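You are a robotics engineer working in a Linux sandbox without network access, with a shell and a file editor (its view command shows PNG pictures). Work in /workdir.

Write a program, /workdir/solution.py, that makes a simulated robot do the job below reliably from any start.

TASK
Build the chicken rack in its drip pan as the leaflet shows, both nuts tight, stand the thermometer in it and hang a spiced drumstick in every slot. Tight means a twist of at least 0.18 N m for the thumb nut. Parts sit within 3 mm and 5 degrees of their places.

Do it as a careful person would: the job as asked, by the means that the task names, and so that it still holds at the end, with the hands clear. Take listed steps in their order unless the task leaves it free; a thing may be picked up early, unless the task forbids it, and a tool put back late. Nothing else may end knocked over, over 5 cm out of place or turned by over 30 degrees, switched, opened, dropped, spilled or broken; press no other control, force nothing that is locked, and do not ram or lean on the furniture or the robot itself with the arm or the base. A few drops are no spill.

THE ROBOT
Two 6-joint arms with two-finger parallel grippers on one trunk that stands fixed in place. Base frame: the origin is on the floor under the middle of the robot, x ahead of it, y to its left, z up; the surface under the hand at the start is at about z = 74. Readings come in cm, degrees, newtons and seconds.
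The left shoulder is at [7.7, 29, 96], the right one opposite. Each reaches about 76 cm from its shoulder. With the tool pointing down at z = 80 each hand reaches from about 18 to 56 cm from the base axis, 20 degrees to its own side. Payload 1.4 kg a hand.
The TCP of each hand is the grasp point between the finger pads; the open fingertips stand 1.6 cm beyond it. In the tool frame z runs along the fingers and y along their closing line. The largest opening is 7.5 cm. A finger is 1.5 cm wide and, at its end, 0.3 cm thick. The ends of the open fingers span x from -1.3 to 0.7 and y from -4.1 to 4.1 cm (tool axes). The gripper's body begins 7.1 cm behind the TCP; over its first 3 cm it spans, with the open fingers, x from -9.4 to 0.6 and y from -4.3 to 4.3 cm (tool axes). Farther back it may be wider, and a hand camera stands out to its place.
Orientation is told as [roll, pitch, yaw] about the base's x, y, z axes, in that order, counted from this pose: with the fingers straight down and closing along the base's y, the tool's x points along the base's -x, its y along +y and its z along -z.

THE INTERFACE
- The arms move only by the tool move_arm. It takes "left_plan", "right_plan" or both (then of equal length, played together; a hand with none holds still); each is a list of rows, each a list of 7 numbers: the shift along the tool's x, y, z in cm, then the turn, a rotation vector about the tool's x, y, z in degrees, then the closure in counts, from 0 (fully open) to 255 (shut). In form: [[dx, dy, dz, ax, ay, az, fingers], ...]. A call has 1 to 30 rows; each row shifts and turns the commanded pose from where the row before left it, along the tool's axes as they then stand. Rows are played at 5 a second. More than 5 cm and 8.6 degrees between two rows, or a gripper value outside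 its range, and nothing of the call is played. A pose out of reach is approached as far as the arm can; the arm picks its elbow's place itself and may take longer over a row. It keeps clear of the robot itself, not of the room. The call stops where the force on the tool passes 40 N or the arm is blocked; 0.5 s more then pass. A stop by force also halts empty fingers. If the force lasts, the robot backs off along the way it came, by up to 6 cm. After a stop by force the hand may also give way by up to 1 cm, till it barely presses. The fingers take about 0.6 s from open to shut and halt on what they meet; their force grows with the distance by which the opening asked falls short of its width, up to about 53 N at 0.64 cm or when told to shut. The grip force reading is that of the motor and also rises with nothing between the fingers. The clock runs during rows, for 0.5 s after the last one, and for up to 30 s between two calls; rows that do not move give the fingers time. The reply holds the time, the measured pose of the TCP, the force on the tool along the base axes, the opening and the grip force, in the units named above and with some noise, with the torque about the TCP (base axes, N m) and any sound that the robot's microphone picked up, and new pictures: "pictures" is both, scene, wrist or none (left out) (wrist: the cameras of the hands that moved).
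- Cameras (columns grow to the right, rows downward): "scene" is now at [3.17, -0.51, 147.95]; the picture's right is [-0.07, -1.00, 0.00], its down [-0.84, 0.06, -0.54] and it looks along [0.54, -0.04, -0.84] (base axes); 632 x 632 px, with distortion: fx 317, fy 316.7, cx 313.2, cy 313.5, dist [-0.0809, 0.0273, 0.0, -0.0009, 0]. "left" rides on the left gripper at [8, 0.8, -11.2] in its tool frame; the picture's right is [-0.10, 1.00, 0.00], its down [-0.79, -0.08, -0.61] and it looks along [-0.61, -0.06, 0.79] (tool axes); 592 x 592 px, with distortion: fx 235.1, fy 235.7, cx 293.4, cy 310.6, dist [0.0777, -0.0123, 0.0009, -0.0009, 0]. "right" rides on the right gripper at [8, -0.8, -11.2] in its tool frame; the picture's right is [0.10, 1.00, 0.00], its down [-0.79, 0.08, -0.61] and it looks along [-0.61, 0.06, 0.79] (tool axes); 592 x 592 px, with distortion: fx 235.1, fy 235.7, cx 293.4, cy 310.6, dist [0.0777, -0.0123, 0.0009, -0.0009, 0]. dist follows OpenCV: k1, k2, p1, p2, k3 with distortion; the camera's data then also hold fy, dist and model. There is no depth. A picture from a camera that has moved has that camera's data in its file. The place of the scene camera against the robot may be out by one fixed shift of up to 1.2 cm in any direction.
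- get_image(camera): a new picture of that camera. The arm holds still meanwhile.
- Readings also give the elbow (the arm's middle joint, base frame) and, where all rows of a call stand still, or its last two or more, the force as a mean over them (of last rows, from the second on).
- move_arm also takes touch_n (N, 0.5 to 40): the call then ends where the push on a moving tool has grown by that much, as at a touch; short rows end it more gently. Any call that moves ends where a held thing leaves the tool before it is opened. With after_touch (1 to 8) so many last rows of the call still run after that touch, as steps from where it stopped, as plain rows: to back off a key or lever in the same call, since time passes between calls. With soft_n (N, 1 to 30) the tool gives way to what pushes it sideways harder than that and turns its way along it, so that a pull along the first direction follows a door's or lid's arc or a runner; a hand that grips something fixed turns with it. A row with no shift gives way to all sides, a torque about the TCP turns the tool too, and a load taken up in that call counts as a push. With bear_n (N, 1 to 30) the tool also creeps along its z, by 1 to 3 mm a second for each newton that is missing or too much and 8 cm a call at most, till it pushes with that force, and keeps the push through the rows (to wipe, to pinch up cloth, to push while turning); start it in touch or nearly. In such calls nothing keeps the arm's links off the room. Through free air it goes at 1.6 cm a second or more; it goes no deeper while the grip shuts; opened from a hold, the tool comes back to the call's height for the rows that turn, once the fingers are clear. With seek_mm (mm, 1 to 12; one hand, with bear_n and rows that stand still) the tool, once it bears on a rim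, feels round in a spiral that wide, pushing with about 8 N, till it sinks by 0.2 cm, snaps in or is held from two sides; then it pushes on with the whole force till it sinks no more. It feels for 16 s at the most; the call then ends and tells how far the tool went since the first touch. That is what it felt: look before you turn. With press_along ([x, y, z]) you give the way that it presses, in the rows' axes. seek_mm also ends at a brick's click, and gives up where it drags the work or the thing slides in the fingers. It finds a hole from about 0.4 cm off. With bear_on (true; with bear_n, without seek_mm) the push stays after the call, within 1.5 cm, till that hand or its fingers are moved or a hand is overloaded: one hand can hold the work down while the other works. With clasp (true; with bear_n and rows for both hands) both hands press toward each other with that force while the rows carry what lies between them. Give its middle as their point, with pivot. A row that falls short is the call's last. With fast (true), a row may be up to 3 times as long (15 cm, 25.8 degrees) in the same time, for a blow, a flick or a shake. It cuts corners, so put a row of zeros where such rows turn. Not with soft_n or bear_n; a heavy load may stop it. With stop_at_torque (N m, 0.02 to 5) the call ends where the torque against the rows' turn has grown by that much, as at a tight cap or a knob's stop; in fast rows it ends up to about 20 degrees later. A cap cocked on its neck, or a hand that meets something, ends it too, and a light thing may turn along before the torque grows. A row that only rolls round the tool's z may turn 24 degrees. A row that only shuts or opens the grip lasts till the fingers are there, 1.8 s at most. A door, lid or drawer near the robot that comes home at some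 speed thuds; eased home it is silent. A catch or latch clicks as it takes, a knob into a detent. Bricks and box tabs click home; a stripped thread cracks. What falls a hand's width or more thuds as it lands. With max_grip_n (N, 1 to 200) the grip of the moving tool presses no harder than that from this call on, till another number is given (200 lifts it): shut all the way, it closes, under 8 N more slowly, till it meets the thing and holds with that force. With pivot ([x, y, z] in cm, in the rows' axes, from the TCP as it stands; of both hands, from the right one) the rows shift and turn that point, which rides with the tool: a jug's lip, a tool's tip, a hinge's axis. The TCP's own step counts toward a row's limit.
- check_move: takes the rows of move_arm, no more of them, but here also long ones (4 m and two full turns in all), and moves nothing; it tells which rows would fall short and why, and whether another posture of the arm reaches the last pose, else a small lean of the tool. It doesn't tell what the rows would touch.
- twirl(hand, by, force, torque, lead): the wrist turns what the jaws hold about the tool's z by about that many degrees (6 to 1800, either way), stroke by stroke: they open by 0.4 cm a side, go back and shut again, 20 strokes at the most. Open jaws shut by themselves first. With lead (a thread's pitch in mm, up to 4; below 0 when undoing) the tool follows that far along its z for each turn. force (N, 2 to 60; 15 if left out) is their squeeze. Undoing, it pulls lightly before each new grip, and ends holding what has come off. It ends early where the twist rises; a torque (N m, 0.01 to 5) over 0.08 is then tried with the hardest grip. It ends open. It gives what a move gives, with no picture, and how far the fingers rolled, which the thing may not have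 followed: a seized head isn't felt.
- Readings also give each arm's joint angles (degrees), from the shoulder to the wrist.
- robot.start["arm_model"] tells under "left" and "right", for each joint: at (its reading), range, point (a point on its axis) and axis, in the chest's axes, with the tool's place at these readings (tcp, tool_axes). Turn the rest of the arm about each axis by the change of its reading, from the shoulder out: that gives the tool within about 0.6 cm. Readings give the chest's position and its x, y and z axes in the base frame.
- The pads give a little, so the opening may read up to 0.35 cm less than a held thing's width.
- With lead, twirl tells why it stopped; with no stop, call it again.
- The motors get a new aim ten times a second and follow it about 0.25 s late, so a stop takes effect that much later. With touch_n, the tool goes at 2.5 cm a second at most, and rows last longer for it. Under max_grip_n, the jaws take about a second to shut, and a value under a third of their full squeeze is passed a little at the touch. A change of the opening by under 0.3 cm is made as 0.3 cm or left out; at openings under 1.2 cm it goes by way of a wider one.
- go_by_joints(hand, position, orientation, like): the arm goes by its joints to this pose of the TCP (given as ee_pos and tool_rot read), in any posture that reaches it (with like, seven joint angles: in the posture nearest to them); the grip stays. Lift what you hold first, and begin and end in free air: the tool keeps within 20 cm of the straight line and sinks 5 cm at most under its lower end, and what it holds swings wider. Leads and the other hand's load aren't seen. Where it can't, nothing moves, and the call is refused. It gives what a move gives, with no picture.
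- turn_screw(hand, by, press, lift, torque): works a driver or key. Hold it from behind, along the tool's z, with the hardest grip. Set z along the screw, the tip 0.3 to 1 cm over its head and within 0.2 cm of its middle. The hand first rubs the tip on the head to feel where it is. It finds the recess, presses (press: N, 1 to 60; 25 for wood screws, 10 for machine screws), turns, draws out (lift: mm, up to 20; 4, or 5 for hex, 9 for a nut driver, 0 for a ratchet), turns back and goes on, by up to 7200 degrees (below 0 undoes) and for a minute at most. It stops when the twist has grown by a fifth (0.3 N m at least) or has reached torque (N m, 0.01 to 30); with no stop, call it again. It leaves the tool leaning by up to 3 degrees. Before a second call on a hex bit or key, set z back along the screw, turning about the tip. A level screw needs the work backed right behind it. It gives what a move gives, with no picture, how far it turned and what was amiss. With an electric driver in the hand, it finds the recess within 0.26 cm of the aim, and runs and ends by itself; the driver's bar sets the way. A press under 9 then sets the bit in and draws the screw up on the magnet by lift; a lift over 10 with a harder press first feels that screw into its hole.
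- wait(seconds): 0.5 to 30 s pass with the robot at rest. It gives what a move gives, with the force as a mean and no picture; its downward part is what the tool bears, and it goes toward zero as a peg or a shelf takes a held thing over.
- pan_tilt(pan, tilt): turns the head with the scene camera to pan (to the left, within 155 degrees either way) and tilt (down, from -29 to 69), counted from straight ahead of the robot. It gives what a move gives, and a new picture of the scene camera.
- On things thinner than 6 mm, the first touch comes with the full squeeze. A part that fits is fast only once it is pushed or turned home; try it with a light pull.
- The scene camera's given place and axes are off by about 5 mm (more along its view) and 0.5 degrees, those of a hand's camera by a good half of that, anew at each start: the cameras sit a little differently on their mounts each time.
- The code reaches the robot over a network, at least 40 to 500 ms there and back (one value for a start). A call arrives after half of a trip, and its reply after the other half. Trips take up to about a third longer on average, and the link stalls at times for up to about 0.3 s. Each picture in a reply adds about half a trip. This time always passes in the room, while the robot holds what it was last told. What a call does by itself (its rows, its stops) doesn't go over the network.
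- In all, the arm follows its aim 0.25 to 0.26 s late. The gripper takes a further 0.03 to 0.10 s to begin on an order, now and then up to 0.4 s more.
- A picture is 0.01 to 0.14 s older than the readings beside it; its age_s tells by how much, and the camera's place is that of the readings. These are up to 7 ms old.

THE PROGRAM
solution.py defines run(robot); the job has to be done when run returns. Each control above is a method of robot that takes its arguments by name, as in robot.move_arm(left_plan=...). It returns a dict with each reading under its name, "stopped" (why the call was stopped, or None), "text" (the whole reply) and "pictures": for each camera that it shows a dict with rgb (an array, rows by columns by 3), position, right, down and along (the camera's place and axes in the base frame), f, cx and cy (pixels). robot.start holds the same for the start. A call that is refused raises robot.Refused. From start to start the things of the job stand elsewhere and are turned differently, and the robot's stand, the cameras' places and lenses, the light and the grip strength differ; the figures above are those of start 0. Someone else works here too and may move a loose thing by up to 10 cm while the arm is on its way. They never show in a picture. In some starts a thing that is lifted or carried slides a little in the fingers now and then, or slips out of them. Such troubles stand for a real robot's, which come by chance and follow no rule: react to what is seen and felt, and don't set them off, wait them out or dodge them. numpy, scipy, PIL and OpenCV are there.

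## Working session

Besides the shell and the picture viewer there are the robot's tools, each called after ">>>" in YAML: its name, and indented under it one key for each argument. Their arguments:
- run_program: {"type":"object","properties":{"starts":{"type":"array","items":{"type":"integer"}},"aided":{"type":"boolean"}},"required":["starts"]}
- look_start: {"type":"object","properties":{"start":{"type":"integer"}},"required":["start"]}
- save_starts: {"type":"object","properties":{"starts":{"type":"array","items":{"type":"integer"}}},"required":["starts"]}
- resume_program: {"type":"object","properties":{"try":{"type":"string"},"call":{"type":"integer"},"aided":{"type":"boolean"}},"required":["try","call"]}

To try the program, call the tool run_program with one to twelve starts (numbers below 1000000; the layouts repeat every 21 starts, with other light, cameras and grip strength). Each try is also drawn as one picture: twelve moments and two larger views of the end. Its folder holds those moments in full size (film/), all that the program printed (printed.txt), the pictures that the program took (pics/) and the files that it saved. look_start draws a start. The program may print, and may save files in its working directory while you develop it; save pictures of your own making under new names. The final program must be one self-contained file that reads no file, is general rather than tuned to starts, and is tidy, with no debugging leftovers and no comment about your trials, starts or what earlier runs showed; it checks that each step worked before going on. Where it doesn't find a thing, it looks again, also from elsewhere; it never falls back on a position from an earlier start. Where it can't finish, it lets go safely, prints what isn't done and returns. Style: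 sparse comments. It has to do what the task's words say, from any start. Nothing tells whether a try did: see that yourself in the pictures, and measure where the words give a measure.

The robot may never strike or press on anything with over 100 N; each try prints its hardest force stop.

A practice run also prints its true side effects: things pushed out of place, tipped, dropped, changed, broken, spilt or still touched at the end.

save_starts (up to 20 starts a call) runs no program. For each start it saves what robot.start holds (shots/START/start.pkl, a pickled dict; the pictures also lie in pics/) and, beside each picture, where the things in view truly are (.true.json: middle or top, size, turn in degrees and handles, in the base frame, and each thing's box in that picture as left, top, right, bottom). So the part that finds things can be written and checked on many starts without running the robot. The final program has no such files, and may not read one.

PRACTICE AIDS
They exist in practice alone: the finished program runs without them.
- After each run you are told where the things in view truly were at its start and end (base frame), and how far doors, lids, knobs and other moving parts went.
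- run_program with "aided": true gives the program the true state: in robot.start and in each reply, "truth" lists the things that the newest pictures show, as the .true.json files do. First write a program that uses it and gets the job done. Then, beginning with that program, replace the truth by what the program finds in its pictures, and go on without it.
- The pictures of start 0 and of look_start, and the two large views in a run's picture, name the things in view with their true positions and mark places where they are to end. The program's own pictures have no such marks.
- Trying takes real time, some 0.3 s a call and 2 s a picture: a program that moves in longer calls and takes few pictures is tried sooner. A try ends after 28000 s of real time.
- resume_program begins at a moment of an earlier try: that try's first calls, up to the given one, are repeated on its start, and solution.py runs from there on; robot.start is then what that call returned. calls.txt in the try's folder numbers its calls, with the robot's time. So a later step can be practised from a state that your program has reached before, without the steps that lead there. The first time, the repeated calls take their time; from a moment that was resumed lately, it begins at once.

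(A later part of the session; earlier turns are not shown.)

```bash
cd /workdir && cat src/g_find.py src/i_grasp.py src/j_work.py
```

```text
# ---------------------------------------------------------------- finding things

# For each kind: its colour, the turn after which it looks the same, and the ways in which it can lie.
KINDS = {
    'table': (None, 0, [pose()]),
    'leaflet': ('grey', 60, [pose()]),
    'board': ('laden', 180, [pose()]),
    'drumstick': ('orange', 360, [pose(1.9 * Z, Rx(96))]),
    'pan': ('grey', 180, [pose()]),
    'rail': ('grey', 180, [pose()]),
    'brace': ('grey', 180, [pose(0.6 * Z)]),
    'upright': ('grey', 180, [pose(), pose(1.4 * Z, Ry(91.3)), pose(1.4 * Z, Ry(-91.3))]),
    'block': ('pine', 90, [pose()]),
    'thermometer': ('grey', 360, [pose(1.8 * Z, Rx(90)), pose(1.1 * Z, Rx(77)), pose(4.15 * Z, Rx(180))]),
    'nut': ('black', 0, [pose(), pose(1.8 * Z, Rx(180))]),
}
ALIKE = {'grey': ('grey', 'laden', 'orange', 'black'), 'black': ('black', 'grey'), 'orange': ('orange',),
         'laden': ('laden',), 'pine': ('laden', 'orange', 'grey')}


class Template:
    """Points on, just inside and just outside the outline of a shape in one picture."""

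    def __init__(self, shape, T, view, C, count):
        self.view, self.to_camera, self.origin = view, inv(C), T[:3, 3]
        eye = apply(inv(T), C[:3, 3])
        E = shape.outline(eye)
        total = np.cumsum(np.linalg.norm(E[:, 3:6], axis=1))
        E = E[np.searchsorted(total, (np.arange(count) + 0.5) / count * total[-1])]
        P = E[:, :3]
        across = unit(np.cross(E[:, 3:6], eye - P))
        across *= np.where((across * E[:, 6:9]).sum(1) < 0, -1, 1)[:, None]
        middles = (P + np.roll(P, count // 3, 0))[::2] / 2
        probes = np.r_[P + 0.6 * across, P - 1.0 * across, P - 0.5 * across, middles]
        on = np.split(shape.hides(eye, 3 * probes - 2 * eye), [count, 2 * count, 3 * count])
        inner = P - np.select(on[1:3], [0.5, 0.3], 0.16)[:, None] * across
        self.inner, self.outer = apply(T, np.r_[inner[~on[0]], middles[on[3]]]), apply(T, probes[:count][~on[0]])
        seen = ~shape.hides(eye, P)
        self.edges = apply(T, P[seen])
        uv, along, outward = (view.project(apply(inv(C) @ T, P + d)) for d in (0, E[:, 3:6], 0.1 * across))
        normal = unit((along - uv)[:, ::-1] * [1, -1])
        self.weights = field_weights(normal * np.sign((normal * (outward - uv)).sum(1))[:, None], E[:, 9])[seen]

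    def trim(self, world, thing):
        """Drops the points that are out of sight; gives the share that is left."""
        P = np.r_[self.inner, self.outer, self.edges]
        seen = self.view.inside(apply(self.to_camera, P))
        seen &= ~world.hidden(self.view.camera, inv(self.to_camera)[:3, 3], np.maximum(P, [-999, -999, TABLE + 0.7]), thing)
        a, b, c = np.split(seen, [len(self.inner), len(P) - len(self.edges)])
        self.inner, self.outer, self.edges, self.weights = self.inner[a], self.outer[b], self.edges[c], self.weights[c]
        return min(a.mean(), b.mean(), c.mean())

    def read(self, image, points, moves):
        """The picture's values at the points, for each move (x, y, turn) of the shape."""
        c, s = np.cos(np.radians(moves[:, 2:])), np.sin(np.radians(moves[:, 2:]))
        x, y, z = (points - self.origin).T
        P = np.stack([c * x - s * y + moves[:, :1], s * x + c * y + moves[:, 1:2], z + 0 * c], -1)
        return self.view.at(image, self.view.project(apply(self.to_camera, P + self.origin).astype(np.float32)))

    def contrast(self, image, moves):
        return self.read(image, self.inner, moves).mean(1) - self.read(image, self.outer, moves).mean(1)

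    def sharpness(self, blur, moves):
        return (self.read(self.view.edge_field(blur), self.edges, moves) * self.weights).sum(2).mean(1)


def ground(world, P):
    """The height of the table, a board or the pan's floor under each point."""
    height = np.full(len(P), TABLE)
    for t in world.all('board') + world.all('pan'):
        if t.known:
            over = t.shape.distance(apply(inv(world.pose(t)), P) * [1, 1, 0] + 0.15 * Z) < 0
            height[over] = TABLE + (BOARD if t.kind == 'board' else FLOOR)
    return height


def spots(world, centre, radius, step, inset=0.0):
    line, table = np.arange(-radius, radius + 0.1, step), world.one('table')
    P = np.stack(np.meshgrid(line, line, [0]), -1).reshape(-1, 3)
    P = P[np.linalg.norm(P, axis=1) <= radius] + [*centre[:2], TABLE]
    return P[(abs(apply(inv(table.local), P)) < table.shape.high * [0, 0, 1] + [35 - inset, 52 - inset, 0]).all(1)] if table.known else P


class Finder:
    """Searches one picture for a thing that lies on the table."""

    def __init__(self, world, view, thing):
        self.world, self.view, self.thing = world.then(view), view, thing
        self.camera = self.world.camera(view.camera)[0]
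        self.colour, self.period, self.rests = KINDS[thing.kind]
        self.step, self.turn = 1.0 if thing.shape.extent > 17 else 0.6, min(20, 90 / thing.shape.extent)
        self.image = self.unexplained() if self.colour else None

    def unexplained(self):
        """The map of the thing's colour, toned down where the robot or another thing accounts for it."""
        world, view = self.world, self.view
        mask = np.zeros(view.rgb.shape[:2], np.uint8)
        bodies = [(t.shape.solids[self.colour == 'black' and t.kind == 'pan':], world.pose(t)) for t in world.things
                  if t.known and t is not self.thing and (t.kind == 'leaflet' or KINDS[t.kind][0] in ALIKE[self.colour])]
        bodies += [(gripper_shape(round(world.width[h], 1)).solids, world.pose(h)) for h in HANDS]
        for solids, T in bodies + [(STAND.solids, pose())]:
            for *_, corners in solids:
                t = np.linspace(0, 1, 9 if np.ptp(corners) > 20 else 1)[:, None, None, None]
                P = apply(inv(self.camera) @ T, (corners + t * (corners[:8, None] - corners)).reshape(-1, 3))
                P = P[P[:, 2] > 0.5 * abs(P[:, :2]).max(1)]
                if len(P):
                    hull = cv2.convexHull(view.project(P).round().astype(np.int32))
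                    cv2.fillConvexPoly(mask, hull, 1)
                    cv2.polylines(mask, [hull], True, 1, 2)
        return np.where(mask, 0.2 * view.colour(self.colour), view.colour(self.colour))

    def guesses(self, grid, fallen, by_edges):
        """Rough poses with their scores."""
        grid, found = grid[self.view.inside(apply(inv(self.camera), grid), -20)], []
        for rest in self.rests[:None if fallen else 1] if len(grid) else ():
            for yaw in np.arange(-self.period / 2, self.period / 2 + 0.1, self.turn):
                T = pose(grid.mean(0), Rz(yaw)) @ rest
                template = Template(self.thing.shape, T, self.view, self.camera, 48)
                moves = grid - grid.mean(0)
                if by_edges:
                    scores = template.sharpness(2.5, moves)
                else:
                    moves = moves[template.read(self.image, template.inner[-2:], moves).max(1) > 0.15]
                    moves = moves[template.read(self.image, template.inner[::7], moves).mean(1) > 0.3]
                    scores = template.contrast(self.image, moves) + template.sharpness(2.5, moves)
                for _ in range(12 if len(moves) else 0):
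                    best = scores.argmax()
                    found.append((scores[best], shifted(T, moves[best])))
                    scores[np.linalg.norm(moves - moves[best], axis=1) < 2] = -1
        return found


def distinct(found, count):
    picked = []
    for score, T in sorted(found, key=lambda f: -f[0]):
        if score > 0 and len(picked) < count and all(norm(gap(T, U) * np.repeat([1, 0.05], 3)) > 2 for _, U in picked):
            picked.append((score, T))
    return picked


def find(world, views, thing, centre, radius, fallen=False, count=8):
    """The likeliest poses of a thing, judged in all the pictures together, with their scores, best first."""
    finders = [Finder(world, view, thing) for view in views]
    first, found = finders[0], []
    grid = spots(world, centre, radius, first.step)
    modes = [True] if first.image is None else [False, True] if fallen and radius < 16 else [False]
    guesses = [g for f in finders for by_edges in modes for g in distinct(f.guesses(grid, fallen, by_edges), count)]
    for _, T in distinct(guesses, 3 * count):
        T = shifted(T, (ground(world, T[None, :3, 3])[0] - TABLE) * Z * (thing.kind in MASS))
        judges = []
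        for f in finders:
            template = Template(thing.shape, T, f.view, f.camera, 110)
            pixels = f.view.f[0] / norm(f.camera[:3, 3] - T[:3, 3])
            weight = template.trim(f.world, thing) ** 2 * min(1, pixels * thing.shape.extent / 20)
            judges += [(f, template, weight, pixels)] * bool(weight > 0.03)
        best, scores = np.zeros(3), np.zeros(1)
        for scale in (0.8, 0.5, 0.25, 0.1) if judges else ():
            moves = best + world.rng.normal(size=(50, 3)) * [first.step, first.step, 0.7 * min(first.turn, first.period)] * scale
            moves[0], scores = best, 0
            for f, template, weight, pixels in judges:
                sharpness = template.sharpness(2.5 if scale * pixels > 2 else 1.2, moves)
                scores += weight * (1.4 * sharpness + 0.6 * (sharpness if f.image is None else template.contrast(f.image, moves)))
            best = moves[scores.argmax()]
        found.append((scores.max() / (sum(j[2] for j in judges) + 0.2),
                      pose(T[:3, 3] + [best[0], best[1], 0], Rz(best[2]) @ T[:3, :3])))
    return distinct(found, 3 * count)


# ---------------------------------------------------------------- choosing grips

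BACK = 4.5
Grip = collections.namedtuple('Grip', 'pose width cost')
Reach = collections.namedtuple('Reach', 'cost spin away')


def fan(point, closing, width, depths, cost):
    """Grips on one point from all sides; a depth says how far beyond the TCP that point lies."""
    first = -X if closing[2] else -Z
    for a in range(0, 360, 8):
        z = turn(a * closing) @ first
        for y in (closing, -closing) if point[0] or point[1] else (closing,):
            for k, depth in enumerate(depths):
                yield Grip(pose(np.array(point) - depth * z, np.c_[np.cross(y, z), y, z]), width, cost + 0.4 * k)


GRIPS = {kind: [grip for line in lines for grip in fan(*line)] for kind, lines in {
    'upright': [((0, 0, 14.6), Y, 4.0, [0.5], 0.5), ((0, 0, 14.6), X, 2.2, [0.5], 0.5), ((0, 0, 11.5), Y, 2.2, [0.5], 0),
                ((0, 0, 11.5), X, 1.0, [0.5], 0), ((0, 0, 6), Y, 2.2, [0.7], 0)],
    'brace': [((x, 0, 0.1), Y, 1.2, [1.1, 1.3], x / 3) for x in (0, 3, 6, 9)],
    'rail': [((x, 0, 1.2), Y, 0.8, [0.9, 1.2], x / 2 - 1.5) for x in (3, 5.5, 8)] + [((0, 0, 1.4), Y, 2.0, [0.8, 1.1], 1)],
    'nut': [((0, 0, 1.35), Y, 3.0, [0.8, 1.1], 0)],
    'thermometer': [((0, 0, 3.55), Y, 3.6, [0.8], 0), ((1.1, 0, 3.55), Z, 1.2, [1.1], 2)]
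    + [((0, 0, z), Y, 0.34, [1.0], 2 - z / 3) for z in (1.5, -1, -3)],
    'drumstick': [((0, 0, KNOB), Y, 2.25, [0.8], 0), ((0, 0, 2.9), Y, 1.25, [0.9], 2), ((0, 0, -2.4), Y, 3.8, [0.6], 4)],
}.items()}


def spins(kind, T):
    """The turns that leave a thing looking the same."""
    if kind in ROUND:
        level = heading(T[2, :2])
        return [pose(R=Rz(level + a)) for a in range(0, 360, 12)]
    return [pose(R=Rz(a) @ Rx(b)) for a in (0, 180) for b in ((0, 90, 180, 270) if kind == 'brace' else (0,))]


def strain(q):
    """A cost for postures near the joints' ends, where nothing is left for corrections."""
    return 3 * (np.maximum(1 - spare(q) / [10, 10, 20, 10, 25, 15], 0) ** 2).sum(-1)


def reaches(arm, thing, way, slack, choice=None):
    """For each grip with which the arm can lead the thing along a way and let go at its end, how best to do it."""
    T, carried = way[-1], np.array(way[:-1]) @ inv(way[-1])
    grips, turns = GRIPS[thing.kind], np.array(spins(thing.kind, T))
    which = np.array([(i, k) for i in (range(len(grips)) if choice is None else choice) for k in range(len(turns))])
    if not len(which):
        return {}
    tools = T @ turns[which[:, 1]] @ np.array([g.pose for g in grips])[which[:, 0]]
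    keep = np.flatnonzero(tools[:, 2, 2] < 0.2)
    keep = np.repeat(keep[spare(arm.solve(tools[keep])).min(1) > 0], 3)
    which, tools = which[keep], tools[keep]
    back, across = -tools[:, :3, 2], tools[:, :3, 1]
    share = np.resize([0.5, 0, 1], len(keep))[:, None]
    away = unit((1 - share) * back + share * unit(Z - across[:, 2:] * across + 0.1 * back))
    stations = np.repeat(tools[:, None], 3 + len(carried), 1)
    stations[:, :3, :3, 3] += away[:, None] * [[0], [BACK / 2], [BACK]]
    stations[:, 3:] = carried @ stations[:, 3:]
    Q = arm.solve(stations)
    widths, best = np.array([g.width for g in grips])[which[:, 0]], {}
    for width in np.unique(widths):
        rows = np.flatnonzero((widths == width) & (spare(Q).min((1, 2)) > 0))
        balls, room = gripper_shape(round(width + slack, 1)).balls, np.full(len(rows), 2.5)
        for k in range(Q.shape[1]):
            if len(rows):
                free = arm.clearance(Q[rows, k], width + slack, [thing], alone=True, enough=2.5) - 0.6 * (k == 2)
                if k < 3:
                    M = inv(T) @ stations[rows, k]
                    P = balls[:, :3] @ M[:, :3, :3].transpose(0, 2, 1) + M[:, None, :3, 3]
                    own = thing.shape.distance(P.reshape(-1, 3), np.tile(balls[:, 3] + 1, len(rows)))
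                    own = (own.reshape(len(rows), -1) - balls[:, 3]).min(1)
                    free = np.minimum(free, np.maximum(own, 5 * own - 2.2))
                room = np.minimum(room, free)
                rows, room = rows[room > 0.5], room[room > 0.5]
        costs = strain(Q[rows]).max(1, initial=0) + 0.8 / room + 4 * across[rows, 2] ** 2 + 0.5 * (1 - back[rows, 2])
        for row, cost in zip(rows, costs):
            i, k = which[row]
            if i not in best or cost < best[i].cost - 0.02:
                best[i] = Reach(cost, turns[k], away[row])
    return best


# ---------------------------------------------------------------- looking, taking and putting down

PARK = np.array([-50, -10, 100, 70, 90, 0.0])
SEEN = 0.5
Hop = collections.namedtuple('Hop', 'arm grip take give way')


class Worker:
    def __init__(self, robot):
        self.robot = robot
        self.world = World(robot.start)
        self.arms = {h: Arm(robot, self.world, h) for h in HANDS}
        self.pan = self.world.one('pan')
        self.views = collections.deque(maxlen=5)

    def picture(self, camera):
        self.views.append(self.world.view(camera, self.robot.get_image(camera=camera)['pictures'][camera]))
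        return self.views[-1]

    def look(self, cameras, *things):
        return self.world.follow([self.picture(camera) for camera in cameras], things)

    def park(self, arm):
        if norm((arm.q - PARK) * LEVER) > 5:
            arm.travel(PARK)

    def nearer(self, point):
        return self.arms['left' if point[1] > 0 else 'right']

    def face(self, arm, points, near, far, lowest=35, unlike=None):
        """Brings a hand's camera to where it sees the points, if possible not along a given direction."""
        world, rng, n = self.world, self.world.rng, 4000
        points = np.reshape(points, (-1, 3))
        A = Rz(rng.uniform(0, 360, n)) @ Ry(rng.uniform(90 + lowest, 175, n)) @ Rz(rng.uniform(0, 360, n))
        distance, aside = rng.uniform(near, far, n), rng.uniform(-25, 25, n)
        eyes = points.mean(0) - distance[:, None] * A[:, :, 2]
        T = np.tile(np.eye(4), (n, 1, 1))
        T[:, :3, :3] = A @ Rx(aside) @ Ry(rng.uniform(5, 25, n))
        T[:, :3, 3] = eyes - T[:, :3, :3] @ world.mount[arm.hand][:3, 3]
        Q = arm.solve(T)
        cost = 2 * distance / near + strain(Q) + np.linalg.norm((Q - arm.q) * LEVER, axis=1) / 60 + abs(aside) / 80
        if unlike is not None:
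            cost += 2.5 * (A[:, :, 2] @ unit(unlike)) ** 2
        best = [i for i in np.argsort(cost) if spare(Q[i]).min() > 2][:250]
        options = []
        for i in np.array(best)[arm.clearance(Q[best], load=arm.load) > 2.5][:40] if best else ():
            there = copy.copy(world)
            there.q = {**world.q, arm.hand: Q[i] - world.joint_error(arm.hand, Q[i])}
            lost = there.hidden(arm.hand, eyes[i], points + 2.2 * unit(eyes[i] - points))
            seen = apply(inv(T[i] @ world.mount[arm.hand]), points)
            options.append((cost[i] + 8 * (lost | (abs(seen[:, :2]).max(1) > 1.05 * seen[:, 2])).mean(), i))
        if not options:
            raise Trouble('no place to look from')
        arm.travel(Q[min(options)[1]])

    def accept(self, things, found, least):
        """Gives the best poses that were found to things of one kind that are still missing."""
        world = self.world
        for score, T in found:
            missing = [t for t in things if not t.known]
            apart = [norm(T[:3, 3] - world.pose(t)[:3, 3]) for t in world.all(things[0].kind) if t.known]
            if missing and score > least and min(apart, default=99) > {'board': 20, 'nut': 2.5}.get(things[0].kind, 4):
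                world.put(missing[0], T, lying(1.0, 4))

    def survey(self):
        world = self.world
        for arm in self.arms.values():
            world.see_fingers(world.view(arm.hand, self.robot.start['pictures'][arm.hand]))
        for arm in self.arms.values():
            arm.travel(np.r_[min(arm.q[0], 25), PARK[1:]])
            arm.travel(PARK)
        view = world.view('scene', self.robot.pan_tilt(pan=-4, tilt=60)['pictures']['scene'])
        self.views.append(view)
        for kind in ('table', 'leaflet', 'board', 'drumstick', 'pan', 'rail', 'brace', 'upright'):
            things = world.all(kind)
            found = find(world, [view], things[0], (55, 0), 25 if kind == 'table' else 65, count=6 + len(things))
            self.accept(things, found, 0.2 if kind == 'table' else 0.45)
        world.see(view, search=False)
        for kind in ('rail', 'brace', 'pan'):
            self.face(self.arms['left'], world.pose(world.one(kind))[:3, 3] + 2 * Z, 28, 40, 50)
            self.look(['left'])
        self.park(self.arms['left'])
        self.views.append(view)
        edge = world.pose(world.one('table'))[:3, 3] - [35, 0, -2]
        for x, y in ((15, -5), (10, -38), (28, -42), (42, -35)):
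            self.face(self.arms['right'], edge + [x, y, 0], 28, 45, 40)
            self.look(['right'])
        for kind in ('block', 'thermometer', 'nut'):
            self.accept(world.all(kind), find(world, self.views, world.one(kind), (55, 0), 65), 0.3 if kind == 'block' else 0.5)
        world.see(self.views[-1], search=False)

    def confirm(self, camera, thing):
        if self.look([camera], thing).get(thing, 1) < SEEN:
            raise Trouble('the %s is not where it was' % thing.kind)

    def options(self, thing, way, slack):
        return {(arm, i): reach for arm in self.arms.values() for i, reach in reaches(arm, thing, way, slack).items()}

    def plan(self, thing, way):
        now, grips = self.world.pose(thing), GRIPS[thing.kind]
        start, end = self.options(thing, [shifted(now, 3 * Z), now], 1.6), self.options(thing, way, 1.0)
        both = [(start[k].cost + end[k].cost + grips[k[1]].cost, k) for k in start if k in end]
        if not both:
            raise Trouble('no grip on the %s' % thing.kind)
        key = min(both, key=lambda b: b[0])[1]
        return Hop(key[0], grips[key[1]], start[key], end[key], way)

    def take(self, thing, hop, force=200):
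        world, arm = self.world, hop.arm

        def target(back):
            return shifted(world.pose(thing) @ hop.take.spin @ hop.grip.pose, back * hop.take.away)

        self.park(self.arms[arm.other])
        arm.jaws(hop.grip.width + 1.6)
        arm.travel(arm.solve(target(BACK)))
        self.confirm(arm.hand, thing)
        arm.glide(target(2.2))
        arm.settle(target(2.2), PAD, (0.2, 0.2, 0.3, 2, 2, 2))
        self.confirm(arm.hand, thing)
        arm.glide(target(0))
        arm.settle(target(0), PAD, (0.12, 0.12, 0.12, 1, 1, 1))
        self.confirm(arm.hand, thing)
        arm.jaws(0, force)
        if not -0.55 < arm.width - hop.grip.width < 0.3:
            self.let_go(hop, hop.take.away)
            raise Trouble('missed the %s' % thing.kind)
        world.hand_over(thing, arm.hand)
        world.loosen(thing, (0.04, 0.15, 0.04, 1, 0.5, 1), arm.tool[:3, :3], apply(arm.tool, PAD))
        middle = apply(hop.take.spin @ hop.grip.pose, PAD)
        world.assume(thing, lambda T: apply(T, middle)[1:2], [0.04])
        arm.glide(shifted(arm.tool, 3 * Z))

    def let_go(self, hop, away, parent=None):
        arm, thing = hop.arm, hop.arm.load
        arm.relax()
        if thing:
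            self.world.hand_over(thing, parent)
        arm.jaws(max(hop.grip.width, arm.width) + 1.0)
        arm.glide(shifted(arm.tool, BACK * away))
```

```bash
cd /workdir && cat x/dev.py x/e2.py v/fake.py v/lib.py v/show.py v/t8.py v/t10.py v/py
```

```text
# ---- development aids
import pickle, time, traceback
np.set_printoptions(precision=2, suppress=True, linewidth=190)
KIND={'drip pan':'pan','rack upright':'upright','cross brace':'brace','slotted rail':'rail','oven thermometer':'thermometer','spiced drumstick':'drumstick','thumb nut':'nut'}
MID={'pan':1,'upright':8.2,'brace':0,'rail':1,'thermometer':0,'drumstick':0,'nut':.9}
def true_pose(t):
    k=KIND[t['name']]
    R=Rz(t['yaw'])@Rx(t['tilt']) if k in('drumstick','thermometer') else Rz(t['yaw']+90)
    return k,pose(np.array(t['centre'])-R[:,2]*MID[k],R)
class Recorder:
    def __init__(s, robot):
        s.robot=robot; s.Refused=robot.Refused; s.start=robot.start; s.log=[('start',{},s.pack(robot.start))]
    def pack(s,r):
        r=dict(r)
        if r.get('pictures'): r['pictures']={c:{**p,'rgb':cv2.imencode('.png',np.asarray(p['rgb']),[cv2.IMWRITE_PNG_COMPRESSION,1])[1]} for c,p in r['pictures'].items()}
        return r
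    def __getattr__(s,name):
        def f(**kw):
            r=getattr(s.robot,name)(**kw); s.log.append((name,kw,s.pack(r))); s.last=r; return r
        return f
    def save(s): pickle.dump(s.log,open('log.pkl','wb'))
def room18(w,truth):
    for t in truth:
        k,T=true_pose(t); w.put(next(a for a in w.all(k) if not a.known),T,lying(.04,.3))
    w.put(w.one('leaflet'),pose((59.96,-11.95,74),Rz(3.03)),lying(.3,.5)); w.put(w.one('block'),pose((50,-41,74)),lying(.1,.5))
    w.put(w.all('board')[0],pose((40.5,-25.65,74),Rz(1)),lying(.3,.5)); w.put(w.all('board')[1],pose((38.4,18.4,74),Rz(-2.7)),lying(.3,.5)); w.put(w.one('table'),pose((53,-3,74)),lying(.5,.2))
LOG=open('dbg.txt','w'); REC=[]
def say(*a):
    print('%4d'%(len(REC[0].log)-1 if REC else 0),*a,file=LOG,flush=True)
def off(w,t,truth):
    T=w.pose(t); c=[U for k,U in map(true_pose,truth or []) if k==t.kind]
    if not c: return None
    m=[0,0,MID[t.kind]]; return min((apply(T,m)-apply(U,m) for U in c),key=norm)
def report(w,truth):
    for t in w.things:
        if t.kind!='drumstick' or not t.known: say('  ',t.kind,t.known and (w.pose(t)[:3,3],round(heading(w.pose(t)[:,0])),off(w,t,truth)))
def instrument(j,r):
    REC.append(r); w=j.world; look=j.look
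    def look2(cameras,*things,**k):
        A=[w.pose(h) for h in cameras if h!='scene']; L=[t.local for t in things]; t0=time.time(); s=look(cameras,*things,**k); t0=time.time()-t0
        say('see',''.join(c[0] for c in cameras),'inn',*['%.2f'%norm(gap(a,w.pose(h))[:3]) for a,h in zip(A,[c for c in cameras if c!='scene'])],' '.join('%s%d'%(t.kind[:2],min(9,v*10)) for t,v in s.items() if t.kind not in('drumstick','board','leaflet') and t not in things),'d'+''.join('%d'%min(9,v*10) for t,v in s.items() if t.kind=='drumstick' and t not in things),
            *['| %s %.2f moved %.2f/%.1f'%(t.kind[:2],s.get(t,-1),norm(gap(l,t.local)[:3]),norm(gap(l,t.local)[3:])) for t,l in zip(things,L)],*[off(w,t,r.last.get('truth'))-off(w,j.pan,r.last.get('truth')) for t in things if t is not j.pan and off(w,t,r.last.get('truth')) is not None and off(w,j.pan,r.last.get('truth')) is not None])
        for i,view in zip(range(-len(cameras),0),list(j.views)[-len(cameras):]):
            r.log[i][2]['world']=([(t.known,t.parent if not isinstance(t.parent,Thing) else w.things.index(t.parent),t.local) for t in w.things],w.x.copy(),view.readings,w.mount)
        return s
    j.look=look2
    plan=j.plan
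    def plan2(thing,*a,**k):
        t0=time.time(); hop=plan(thing,*a,**k); T=w.pose(thing)@hop.take.spin@hop.grip.pose; U=hop.way[-1]@hop.give.spin@hop.grip.pose
        say('PLAN',thing.kind,'%.0fs'%(time.time()-t0),hop.arm.hand,'w',hop.grip.width,'at',T[:3,3].round(),'q',hop.arm.solve(T).round(),'to',U[:3,3].round(),'q',hop.arm.solve(U).round(),'cost %.1f %.1f'%(hop.take.cost,hop.give.cost)); return hop
    j.plan=plan2
    for a in j.arms.values():
        def wrap_(a=a,jaws=a.jaws,call=a.call):
            def jaws2(*x,**k): jaws(*x,**k); x[0]==0 and say('jaws',x,a.width,a.reply[a.hand+'_grasp_force'])
            def call2(*x,**k):
                s=call(*x,**k); extra=[l for l in a.reply['text'].split('\n') if not l.startswith(('left_','right_','time','chest','head','left joints','right joints'))]
                if extra or s: say('TEXT',s,extra)
                return s
            def settle2(goal,point=(0,0,0),*x,settle=a.settle,**k):
                n=len(r.log); f=a.follow; L=[gap(goal,a.tool,point)]
                def f2(*y,**z): f(*y,**z); L.append(gap(goal,a.tool,point))
                a.follow=f2
                try: return settle(goal,point,*x,**k)
                finally:
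                    del a.follow; len(L)>5 and say("SLOW",*[l[:3] for l in L])
            a.jaws=jaws2; a.call=call2; a.settle=settle2
        wrap_()
    global find
    f0=find
    def find2(w,views,thing,*a,**k):
        t0=time.time(); f=f0(w,views,thing,*a,**k); g=[]
        for s,T in f:
            if all(norm(T[:3,3]-U[:3,3])>4 for _,U in g): g.append((s,T))
        say('find',thing.kind,'%.0fs'%(time.time()-t0),' '.join('%.2f(%.0f,%.0f)'%(s,T[0,3],T[1,3]) for s,T in g[:len(w.all(thing.kind))+2][-4:])); return f
    find=find2
def checkpoint(j,name):
    w=j.world; n=len(REC[0].log)-1+BASE[0]; idx=lambda p:w.things.index(p) if isinstance(p,Thing) else p
    d=dict(n=n,things=[{**{k:v for k,v in vars(t).items() if k!='shape'},'parent':idx(t.parent)} for t in w.things],
           w={k:v for k,v in vars(w).items() if k not in('things','see')},arms={h:{k:({x:y for x,y in v.items() if x!='pictures'} if k=='reply' else v) for k,v in vars(a).items() if k not in('robot','world') and not callable(v)} for h,a in j.arms.items()},
           job={k:v for k,v in vars(j).items() if isinstance(v,(int,float,np.ndarray,str))})
    pickle.dump(d,open('ck%d.pkl'%n,'wb')); say('CHECKPOINT',n,name)
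BASE=[0]
def restore(j,path):
    d=pickle.load(open(path,'rb')); w=j.world; vars(w).update(d['w']); BASE[0]=d['n']; vars(j).update(d['job'])
    for t,v in zip(w.things,d['things']):
        vars(t).update(v)
        if isinstance(t.parent,int): t.parent=w.things[t.parent]
    for h,a in j.arms.items(): vars(a).update(d['arms'][h])
def begin(robot,resume=None):
    r=Recorder(robot)
    if resume:
        s=pickle.load(open('/workdir/shots/0/start.pkl','rb')); r.start={**s,**{k:v for k,v in robot.start.items() if k!='pictures'}}
    j=Job(r)
    if resume: restore(j,'/workdir/runs/'+resume)
    instrument(j,r); return r,j

class Job(Worker):
    def aim(self, hop, T):
        return T @ hop.give.spin @ inv(hop.take.spin) @ inv(hop.arm.load.local)

    def miss(self, hop, T, tip=(0, 0, 0)):
        return gap(T @ hop.give.spin @ inv(hop.take.spin), self.world.pose(hop.arm.load), tip)

    def seat(self, hop, entry, cameras, within, tip=(0, 0, 0), size=(0.25, 0.25, 0), sunk=0.35):
        arm, thing = hop.arm, hop.arm.load
        tip = apply(hop.take.spin @ inv(hop.give.spin), tip)
        point = lambda: apply(thing.local, tip)
        height = lambda: self.miss(hop, entry(), tip)[2]
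        for attempt in range(8):
            line = arm.rates(point())[:3, 1] / arm.rates(point())[2, 1]
            line = line if angle(line, Z) < 17 else Z
            offset = 0.06 * math.sqrt(attempt) * (Rz(137 * attempt) @ X) * np.sign(size) + 0.45 * line
            if attempt and line is not Z:
                arm.dip(height() - 0.45, point())
            else:
                arm.glide(self.aim(hop, shifted(entry(), offset)), point=point())
            for k in range(4):
                self.look(cameras, self.pan, thing)
                say('  over', self.miss(hop, shifted(entry(), offset), tip), arm.force)
                if arm.settle(self.aim(hop, shifted(entry(), offset)), point(), within, line) < 1.6:
                    break
            for k in range(2):
                if height() > -sunk and line is not Z:
                    arm.dip(height() + 0.5, point()); say('  dip', self.miss(hop, entry(), tip), arm.force)
                elif height() > -sunk:
                    arm.glide(self.aim(hop, shifted(entry(), -0.5 * Z)), 0.25, np.zeros(6), point()); say('  down', self.miss(hop, entry(), tip), arm.force)
                if height() > -0.15 and not k and (line is Z or attempt % 2):
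                    arm.stir(self.aim(hop, shifted(entry(), (height() - 0.05) * Z)), point(), size, 0.6 + 0.1 * attempt)
                    say('  stir', self.miss(hop, entry(), tip), arm.force)
            if height() < -sunk:
                self.look(cameras, self.pan, thing); say('  seen', self.miss(hop, entry(), tip))
                if height() < 0.1 - sunk:
                    return
        raise Trouble('did not go in')

    def helper(self, arm, points):
        other = self.arms[arm.other]
        self.face(other, points, 16, 35, 15, np.reshape(points, (-1, 3)).mean(0) - self.world.camera(arm.hand)[0][:3, 3])
        return [arm.hand, other.hand]

    def finish(self, hop, thing, cameras):
        self.look(cameras, self.pan, thing)
        self.let_go(hop, hop.give.away, self.pan)
        for t in [thing] + self.world.all('upright'): self.world.loosen(t, (0.05, 0.05, 0.05, 0.4, 0.4, 0.4))
        self.look(cameras, self.pan, thing)
        for t in self.world.things:
            if t.parent is self.pan: say('seated', t.kind, twist_of(t.local))
            if t.parent is self.pan and t.kind == 'upright': self.world.assume(t, lambda T: T[:2, 2], [0.001] * 2)

    def upright(self, thing, end):
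        w = self.world
        x = end * SPAN * np.sign(w.pose(self.pan)[0, 0])
        goal = lambda: w.pose(self.pan) @ pose((x, 0, FLOOR))
        hop = self.plan(thing, [shifted(goal(), 3 * Z), goal()]); arm = hop.arm
        self.take(thing, hop)
        arm.travel(arm.solve(self.aim(hop, shifted(goal(), 3 * Z))))
        cameras = self.helper(arm, apply(goal(), [(0, y, 1) for y in (-4, 4)]))
        self.look(cameras, self.pan, thing)
        self.seat(hop, lambda: shifted(goal(), 0.7 * Z), cameras, (0.07, 0.07, 0.25, 1, 1.5, 0.5))
        arm.glide(self.aim(hop, goal()), 0.25, np.zeros(6))
        self.finish(hop, thing, cameras)

    def across(self, z, down=0):
        a, b = sorted((apply(self.world.pose(t), z * Z) for t in self.world.all('upright')), key=lambda p: p[0])
        return pose(np.r_[(a + b)[:2] / 2, TABLE + FLOOR + z - down], Rz(heading(b - a)))

    def brace(self):
        w = self.world; thing = w.one('brace')
        goal = lambda: self.across(FOOT + 0.6)
        way = lambda: [goal() @ T for T in (pose((0, 4, 6), Ry(-13)), pose((0, 0, 5), Ry(-13)), pose((0, 0, 1.8)), pose())]
        hop = self.plan(thing, way()); arm = hop.arm
        self.take(thing, hop)
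        arm.travel(arm.solve(self.aim(hop, way()[0])))
        cameras = self.helper(arm, apply(goal(), [(-12, 0, 1), (-10, 0, 3)]))
        self.look(cameras, self.pan, thing)
        for k in (0, 1):
            arm.glide(self.aim(hop, way()[k]))
            arm.settle(self.aim(hop, way()[k]), thing.local[:3, 3], (0.08, 0.2, 0.25, 2, 1, 0.7))
            self.look(cameras, self.pan, thing); say('  way', self.miss(hop, way()[k]))
        ends = lambda a, b: goal() @ pose((a + b) / 2 * Z, Ry(math.degrees((a - b) / 25)))
        self.seat(hop, lambda: ends(1, 2.1), cameras, (0.12, 0.07, 0.25, 2, 0.8, 0.7), (-12.5, 0, 0), (0, 0.25, 0))
        cameras = self.helper(arm, apply(goal(), [(12, 0, 1), (10, 0, 1)]))
        point = apply(thing.local @ hop.take.spin @ inv(hop.give.spin), 12.5 * X)
        arm.settle(self.aim(hop, ends(0.3, 1.2)), point, (0.2, 0.1, 0.2, 2, 0.6, 1))
        self.look(cameras, self.pan, thing); say('  rest', self.miss(hop, ends(0.3, 1.2)))
        middle = self.aim(hop, ends(0.3, 1.0))
        arm.relax(); w.hand_over(thing, self.pan); arm.jaws(1.55)
        arm.follow(arm.solve(np.array([shifted(middle, 0.7 * t * math.sin(4 * math.pi * t) * goal()[:3, 1]) for t in np.linspace(0.1, 1, 29)])), 1, np.zeros(6))
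        arm.jaws(2.4); arm.glide(shifted(arm.tool, BACK * hop.give.away))
        w.put(thing, goal(), (0.05, 0.05, 0.05, 1, 0.2, 0.3), self.pan); self.look(cameras, self.pan, thing); say('seated', twist_of(thing.local)); return
        self.finish(hop, thing, cameras)

    def rail(self):
        w = self.world; thing = w.one('rail')
        goal = lambda: self.across(STUD_TOP, STUD_TOP - SHOULDER)
        hop = self.plan(thing, [shifted(goal(), 4 * Z), goal()]); arm = hop.arm
        self.take(thing, hop)
        arm.travel(arm.solve(self.aim(hop, shifted(goal(), 4 * Z))))
        cameras = self.helper(arm, apply(goal(), [(-13.4, 0, 1), (-13.4, 0, -2), (-12, 0, 4.5)]))
        self.look(cameras, self.pan, thing)
        ends = lambda a, b: goal() @ pose((a + b) / 2 * Z, Ry(math.degrees((a - b) / 26.8)))
        def onto(T, end):
            stud = max(w.all('upright'), key=lambda t: end * w.pose(t)[0, 3])
            return shifted(T, (apply(w.pose(stud), STUD_TOP * Z) - apply(T, end * SPAN * X)) * [1, 1, 0])
        self.seat(hop, lambda: onto(ends(1.6, 2.9), -1), cameras, (0.04, 0.04, 0.25, 2, 0.8, 0.4), (-SPAN, 0, 0))
        cameras = self.helper(arm, apply(goal(), [(13.4, 0, 1), (13.4, 0, -2), (12, 0, 2.5)]))
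        self.seat(hop, lambda: onto(ends(0.5, 1.6), 1), cameras, (0.04, 0.04, 0.25, 2, 0.6, 0.7), (SPAN, 0, 0))
        arm.glide(self.aim(hop, goal()), 0.25, np.zeros(6))
        self.finish(hop, thing, cameras)

    def nut(self, thing, end):
        w = self.world
        stud = max(w.all('upright'), key=lambda t: end * w.pose(t)[0, 3])
        goal = lambda: pose(apply(w.pose(stud), STUD_TOP * Z) - 1.3 * Z)
        hop = self.plan(thing, [shifted(goal(), 4 * Z), goal()]); arm = hop.arm
        self.take(thing, hop)
        arm.travel(arm.solve(self.aim(hop, shifted(goal(), 4 * Z))))
        cameras = self.helper(arm, apply(goal(), [(0, 0, 1)]))
        self.look(cameras, self.pan, thing)
        self.seat(hop, lambda: shifted(goal(), 1.3 * Z), cameras, (0.04, 0.04, 0.25, 2, 2, 30), sunk=-0.3)
        for f in (4, 8, 0):
            arm.follow([arm.q] * 2, 2, np.array([0, 0, -f, 0, 0, 0.]), thing.local[:3, 3]); say('press', f, self.miss(hop, goal()), arm.force)
        self.look(cameras, self.pan, thing); say('nut', self.miss(hop, goal()))

def run(robot):
    r, j = begin(robot, '013_start3/ck98.pkl')
    try:
        j.brace(); checkpoint(j, 'rail')
        j.rail(); checkpoint(j, 'nut')
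        j.nut(min(j.world.all('nut'), key=lambda t: t.local[0, 3]), -1); checkpoint(j, 'twirl')
    except Exception: say(traceback.format_exc()); print(traceback.format_exc()[-100:])
    r.save()
# kinematic stand-in for the robot, to catch coding errors
import sys,pickle,importlib.util,numpy as np,time
from scipy.spatial.transform import Rotation as Rot
import os; os.chdir('/tmp')
sp=importlib.util.spec_from_file_location('s','/workdir/solution.py'); S=importlib.util.module_from_spec(sp); sp.loader.exec_module(S)
class Fake:
    class Refused(Exception): pass
    def __init__(s,start):
        s.start=start; s.r=dict(start); w=S.World(start); s.T=dict(w.told); s.C=dict(w.told); s.mount=w.mount; s.n=0; s.rows=0
    def move_arm(s,**kw):
        s.n+=1
        for h in S.HANDS:
            for row in kw.get(h+'_plan',[]):
                assert S.norm(row[:3])<=5 and S.norm(row[3:6])<=8.6; s.rows+=1
                s.C[h]=s.C[h]@S.twist(np.array(row[:6])); s.T[h]=s.C[h]; s.r[h+'_width']=7.5*(1-row[6]/255) if row[6]<255 else S.HOP.grip.width
            T=s.T[h]; s.r[h+'_ee_pos']=T[:3,3]; s.r[h+'_tool_rot']=Rot.from_matrix(T[:3,:3]@S.DOWN).as_euler('xyz',degrees=True); s.r[h+'_joint angles']=np.insert(S.inverse(h,T),2,0)
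        return {**s.r,'pictures':{}}
    def pan_tilt(s,**k): return s.get_image('scene')
    def get_image(s,camera):
        p=dict(s.start['pictures'][camera])
        if camera!='scene': C=s.T[camera]@s.mount[camera]; p.update(position=C[:3,3],right=C[:3,0],down=C[:3,1],along=C[:3,2])
        return {'pictures':{camera:p}}
if __name__=='__main__':
    f=Fake(pickle.load(open('/workdir/shots/%s/start.pkl'%sys.argv[1],'rb'))); t=time.time()
    S.World.match=S.World.see=lambda w,v,*a,**k:{t:1. for t in w.things}
    take=S.Worker.take; fo=S.Arm.follow; S.Arm.spring=lambda *a:np.zeros(6)
    def fo2(a,*x,**k): a.friction[:]=0; fo(a,*x,**k)
    S.Arm.follow=fo2
    def take2(s,thing,hop,*a,**k): S.HOP=hop; return take(s,thing,hop,*a,**k)
    S.Worker.take=take2; f0=S.find; S.find=lambda w,V,*a,**k:f0(w,[w.view('scene',f.start['pictures']['scene'])],*a,**k)
    rs=S.restore
    def rs2(j,p):
        rs(j,p); f.C={h:j.world.told[h] for h in S.HANDS}; f.T=dict(f.C); f.mount=j.world.mount
        for h,a in j.arms.items(): a.aim=f.C[h]; f.r[h+'_width']=a.width
    S.restore=rs2
    S.run(f); print(f.n,f.rows,time.time()-t)
import glob,pickle,json,sys,time,os
for f in sorted(glob.glob('/workdir/src/[a-z]_*.py')): exec(compile(open(f).read(),f,'exec'))
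np.set_printoptions(precision=2,suppress=True,linewidth=190)
KIND={'drip pan':'pan','rack upright':'upright','cross brace':'brace','slotted rail':'rail','oven thermometer':'thermometer','spiced drumstick':'drumstick','thumb nut':'nut'}
MID={'pan':1,'upright':8.2,'brace':0,'rail':1,'thermometer':0,'drumstick':0,'nut':.9}
def true_pose(t):
    k=KIND[t['name']]
    R=Rz(t['yaw'])@Rx(t['tilt']) if k in('drumstick','thermometer') else Rz(t['yaw']+90)
    return k,pose(np.array(t['centre'])-R[:,2]*MID[k],R)
def overlay(w,view,size=600,box=None,skip=()):
    ms=w.matches(view,skip); im=np.clip(view.rgb[...,::-1],0,255).astype(np.uint8)
    c,h=(view.size/2,view.size[0]/2) if box is None else (np.array(box[:2]),box[2])
    k=size/(2*h); M=np.array([[k,0,size/2-k*c[0]],[0,k,size/2-k*c[1]]]); im=cv2.warpAffine(im,M,(size,size),flags=cv2.INTER_CUBIC)
    for m in ms:
        m.linearise(view,np.zeros(6)); m.measure(view,np.full(len(m.points),2.))
        for p,g in zip(m.uv,m.good): cv2.circle(im,tuple(((M[:,:2]@p+M[:,2])*8).round().astype(int).tolist()),6,(0,255,0) if g else (255,0,255),-1,cv2.LINE_AA,3)
    return im if view.camera=='scene' else im[::-1,::-1].copy()
def sheet(ims,cols,out='/workdir/v/a.png'):
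    H=max(i.shape[0] for i in ims);W=max(i.shape[1] for i in ims)
    ims=[cv2.copyMakeBorder(i,0,H-i.shape[0],0,W-i.shape[1],0) for i in ims]
    while len(ims)%cols: ims.append(ims[0]*0)
    cv2.imwrite(out,np.vstack([np.hstack(ims[i:i+cols]) for i in range(0,len(ims),cols)]))
def load_pic(f):
    j=json.load(open(f[:-4]+'.json')); j['rgb']=cv2.imread(f)[...,::-1]; return j
def load_log(d):
    L=pickle.load(open('/workdir/runs/%s/log.pkl'%d,'rb'))
    for n,kw,r in L:
        if r.get('pictures'): r={**r,'pictures':{c:{**p,'rgb':cv2.imdecode(p['rgb'],1)} for c,p in r['pictures'].items()}}
        yield n,kw,r
def layout(s):
    d=pickle.load(open(f'/workdir/shots/{s}/start.pkl','rb')); w=World(d)
    for t,T in zip(w.things,pickle.load(open(f'/workdir/v/w{s//10}.pkl','rb'))[s]):
        if T is not None: w.put(t,T,lying(.1,.3))
    class R: start=d
    return w,{h:Arm(R,w,h) for h in HANDS}
# show.py run size call[:kind[:half]] ... : overlays of the logged world on logged pictures
exec(open('/workdir/v/lib.py').read())
def world_at(r):
    w=World(pickle.load(open('/workdir/shots/0/start.pkl','rb'))); (cam,p),=r['pictures'].items()
    things,w.x,rd=r['world'][:3]; w.q,w.side,w.width,w.head=rd
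    for t,(k,par,loc) in zip(w.things,things): t.known,t.local,t.parent=k,loc,w.things[par] if isinstance(par,int) else par
    v=View(cam,p); v.readings=rd
    if len(r['world'])>3: w.mount=r['world'][3]
    return w,v
if __name__=='__main__':
    want=[a.split(':') for a in sys.argv[3:]]; size=int(sys.argv[2]); R={}; ims=[]
    for i,(n,kw,r) in enumerate(load_log(sys.argv[1])):
        if i==0 and len(r.get('pictures') or ())==3: mount=World(r).mount
        if str(i) in [a[0] for a in want]: R[i]=r
    for a in want:
        w,v=world_at(R[int(a[0])]); box=None
        if len(R[int(a[0])]['world'])==3: w.mount=mount
        if len(a)>1 and a[1]:
            k=a[1].split(','); t=(w.held('left') or w.held('right')) if k[0]=='h' else k[0] if k[0] in HANDS else w.all(k[0].rstrip('0123456789'))[int(k[0][-1]) if k[0][-1].isdigit() else 0]
            box=(*v.project(apply(inv(w.camera(v.camera)[0])@w.pose(t),[float(x) for x in k[1:]] or (0,0,0))),int(a[2]) if len(a)>2 else 100)
        ims.append(overlay(w,v,size,box,w.things if len(a)>3 else ()))
    sheet(ims,max(1,min(len(ims),1500//size)))
exec(open('/workdir/v/lib.py').read())
def built(w,n):
    pan=w.one('pan'); P=w.pose(pan); P=P@pose(R=Rz(0 if P[0,0]>0 else 180))
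    L=[(w.all('upright')[0],(SPAN,0,FLOOR)),(w.all('upright')[1],(-SPAN,0,FLOOR)),(w.one('brace'),(0,0,2.15)),(w.one('rail'),(0,0,15.15)),(w.all('nut')[0],(SPAN,0,15.45)),(w.all('nut')[1],(-SPAN,0,15.45))]
    for t,p in L[:n]: w.put(t,P@pose(p),lying(.1,.1))
    return P
if __name__=='__main__':
  for s in range(20):
    w,A=layout(s); P=built(w,2); t=w.one('brace'); G=P@pose((0,0,2.15)); now=w.pose(t)
    a=A['left']; S=reaches(a,t,[shifted(now,3*Z),now],1.6); out=[]
    for way in [[pose((0,0,1.8))]]+[[pose((0,y,6),Ry(p)),pose((0,0,5),Ry(p)),pose((0,0,1.8))] for y in (4,-4) for p in (13,-13)]:
        E=reaches(a,t,[G@T for T in way]+[G],1.0); c=[S[i].cost+E[i].cost+GRIPS['brace'][i].cost for i in S if i in E]
        out.append('%d/%d %.1f'%(len(E),len(c),min(c,default=99)))
    print(s,P[:2,3].round(),len(S),out)
exec(open('/workdir/v/lib.py').read())
def told(r,h):
    roll,pitch,yaw=r[h+'_tool_rot']; return pose(r[h+'_ee_pos'],Rz(yaw)@Ry(pitch)@Rx(roll)@DOWN)
def rows(run,h,ck=None):
    L=pickle.load(open('/workdir/runs/%s/log.pkl'%run,'rb')); aim=told(L[0][2],h); q0=inverse(h,aim); out=[]; held=None
    if ck: aim=pickle.load(open('/workdir/runs/%s.pkl'%ck,'rb'))['arms'][h]['aim']
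    kinds=[k for k in SHAPES for _ in range({'upright':2,'nut':2,'board':2,'drumstick':10}.get(k,1))]
    for i,(n,kw,r) in enumerate(L):
        if 'world' in r: held=next(((k,t[2]) for k,t in zip(kinds,r['world'][0]) if t[1]==h),None)
        if h+'_plan' in kw:
            A=[aim]
            for row in kw[h+'_plan']: A.append(A[-1]@twist(np.array(row[:6])))
            aim=A[-1]; A=inverse(h,np.array(A)); q=inverse(h,told(r,h))
            if r['stopped'] or 'out of reach' in r['text']: aim=told(r,h)
            else: out.append(dict(i=i,q=q,d=q-q0,lead=A[-1]-q,mono=abs(np.diff(A,axis=0)).sum(0)<abs(A[-1]-A[0])+.2,v=(A[-1]-A[max(-4,-len(A))]),held=held if row[6]==255 else None,shut=row[6]==255,n=len(A)-1))
            q0=q
    return out
if __name__=='__main__':
  for name,D in [('18 '+h,rows('009_start18',h)+rows('010_start18',h)) for h in HANDS]+[('3 '+h,sum([rows(r,h) for r in('010_start3','011_start3','012_start3','013_start3')],[])+rows('016_start3',h,'013_start3/ck98')) for h in HANDS]:
    h=name.split()[1]; print(name); C=[]
    for j in range(6):
        E=[d for d in D if not d['shut'] and d['mono'][j] and abs(d['d'][j])>.4]
        tq=np.array([weight_torque(h,d['q'])[j]/STIFFNESS[j] for d in E]); s=np.sign([d['d'][j] for d in E]); y=np.array([d['lead'][j] for d in E])
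        A=np.c_[s,s*abs(tq),tq,[d['v'][j] for d in E]]; c=np.linalg.solve(A.T@A+np.diag([0,3,3,1]),A.T@y); C.append(c)
        print('  j%d n%d f0 %.2f c %.3f gamma %.3f v %.3f'%(j+1,len(E),*c),'res %.2f (const %.2f)'%((y-A@c).std(),(y*s).std()),'tq %.1f..%.1f'%(tq.min(),tq.max()))
    C=np.array(C)
    for k in MASS:
        a,y=[],[]
        for d in D:
            if d['held'] and d['held'][0]==k:
                T=forward(h,d['q']); g=-jacobian(h,d['q'],apply(T@d['held'][1],[0,0,{'upright':4.7}.get(k,0)]))[2]*.573*9.81/STIFFNESS; tq=weight_torque(h,d['q'])/STIFFNESS; s=np.sign(d['d'])
                ok=d['mono']&(abs(d['d'])>.4); a+=list((-g+s*C[:,1]*np.sign(tq)*g)[ok]); y+=list((d['lead']-s*(C[:,0]+C[:,1]*abs(tq))-C[:,2]*tq)[ok])
        if a: a,y=np.array(a),np.array(y); m=a@y/(a@a); print('  ',k,'mass %.3f'%m,len(a),'res %.2f'%(y-m*a).std())
#!/bin/bash
ulimit -v 2500000; export OMP_NUM_THREADS=1 OPENBLAS_NUM_THREADS=1 OPENCV_FOR_THREADS_NUM=1; exec timeout ${T:-400} python -u "$@"
```

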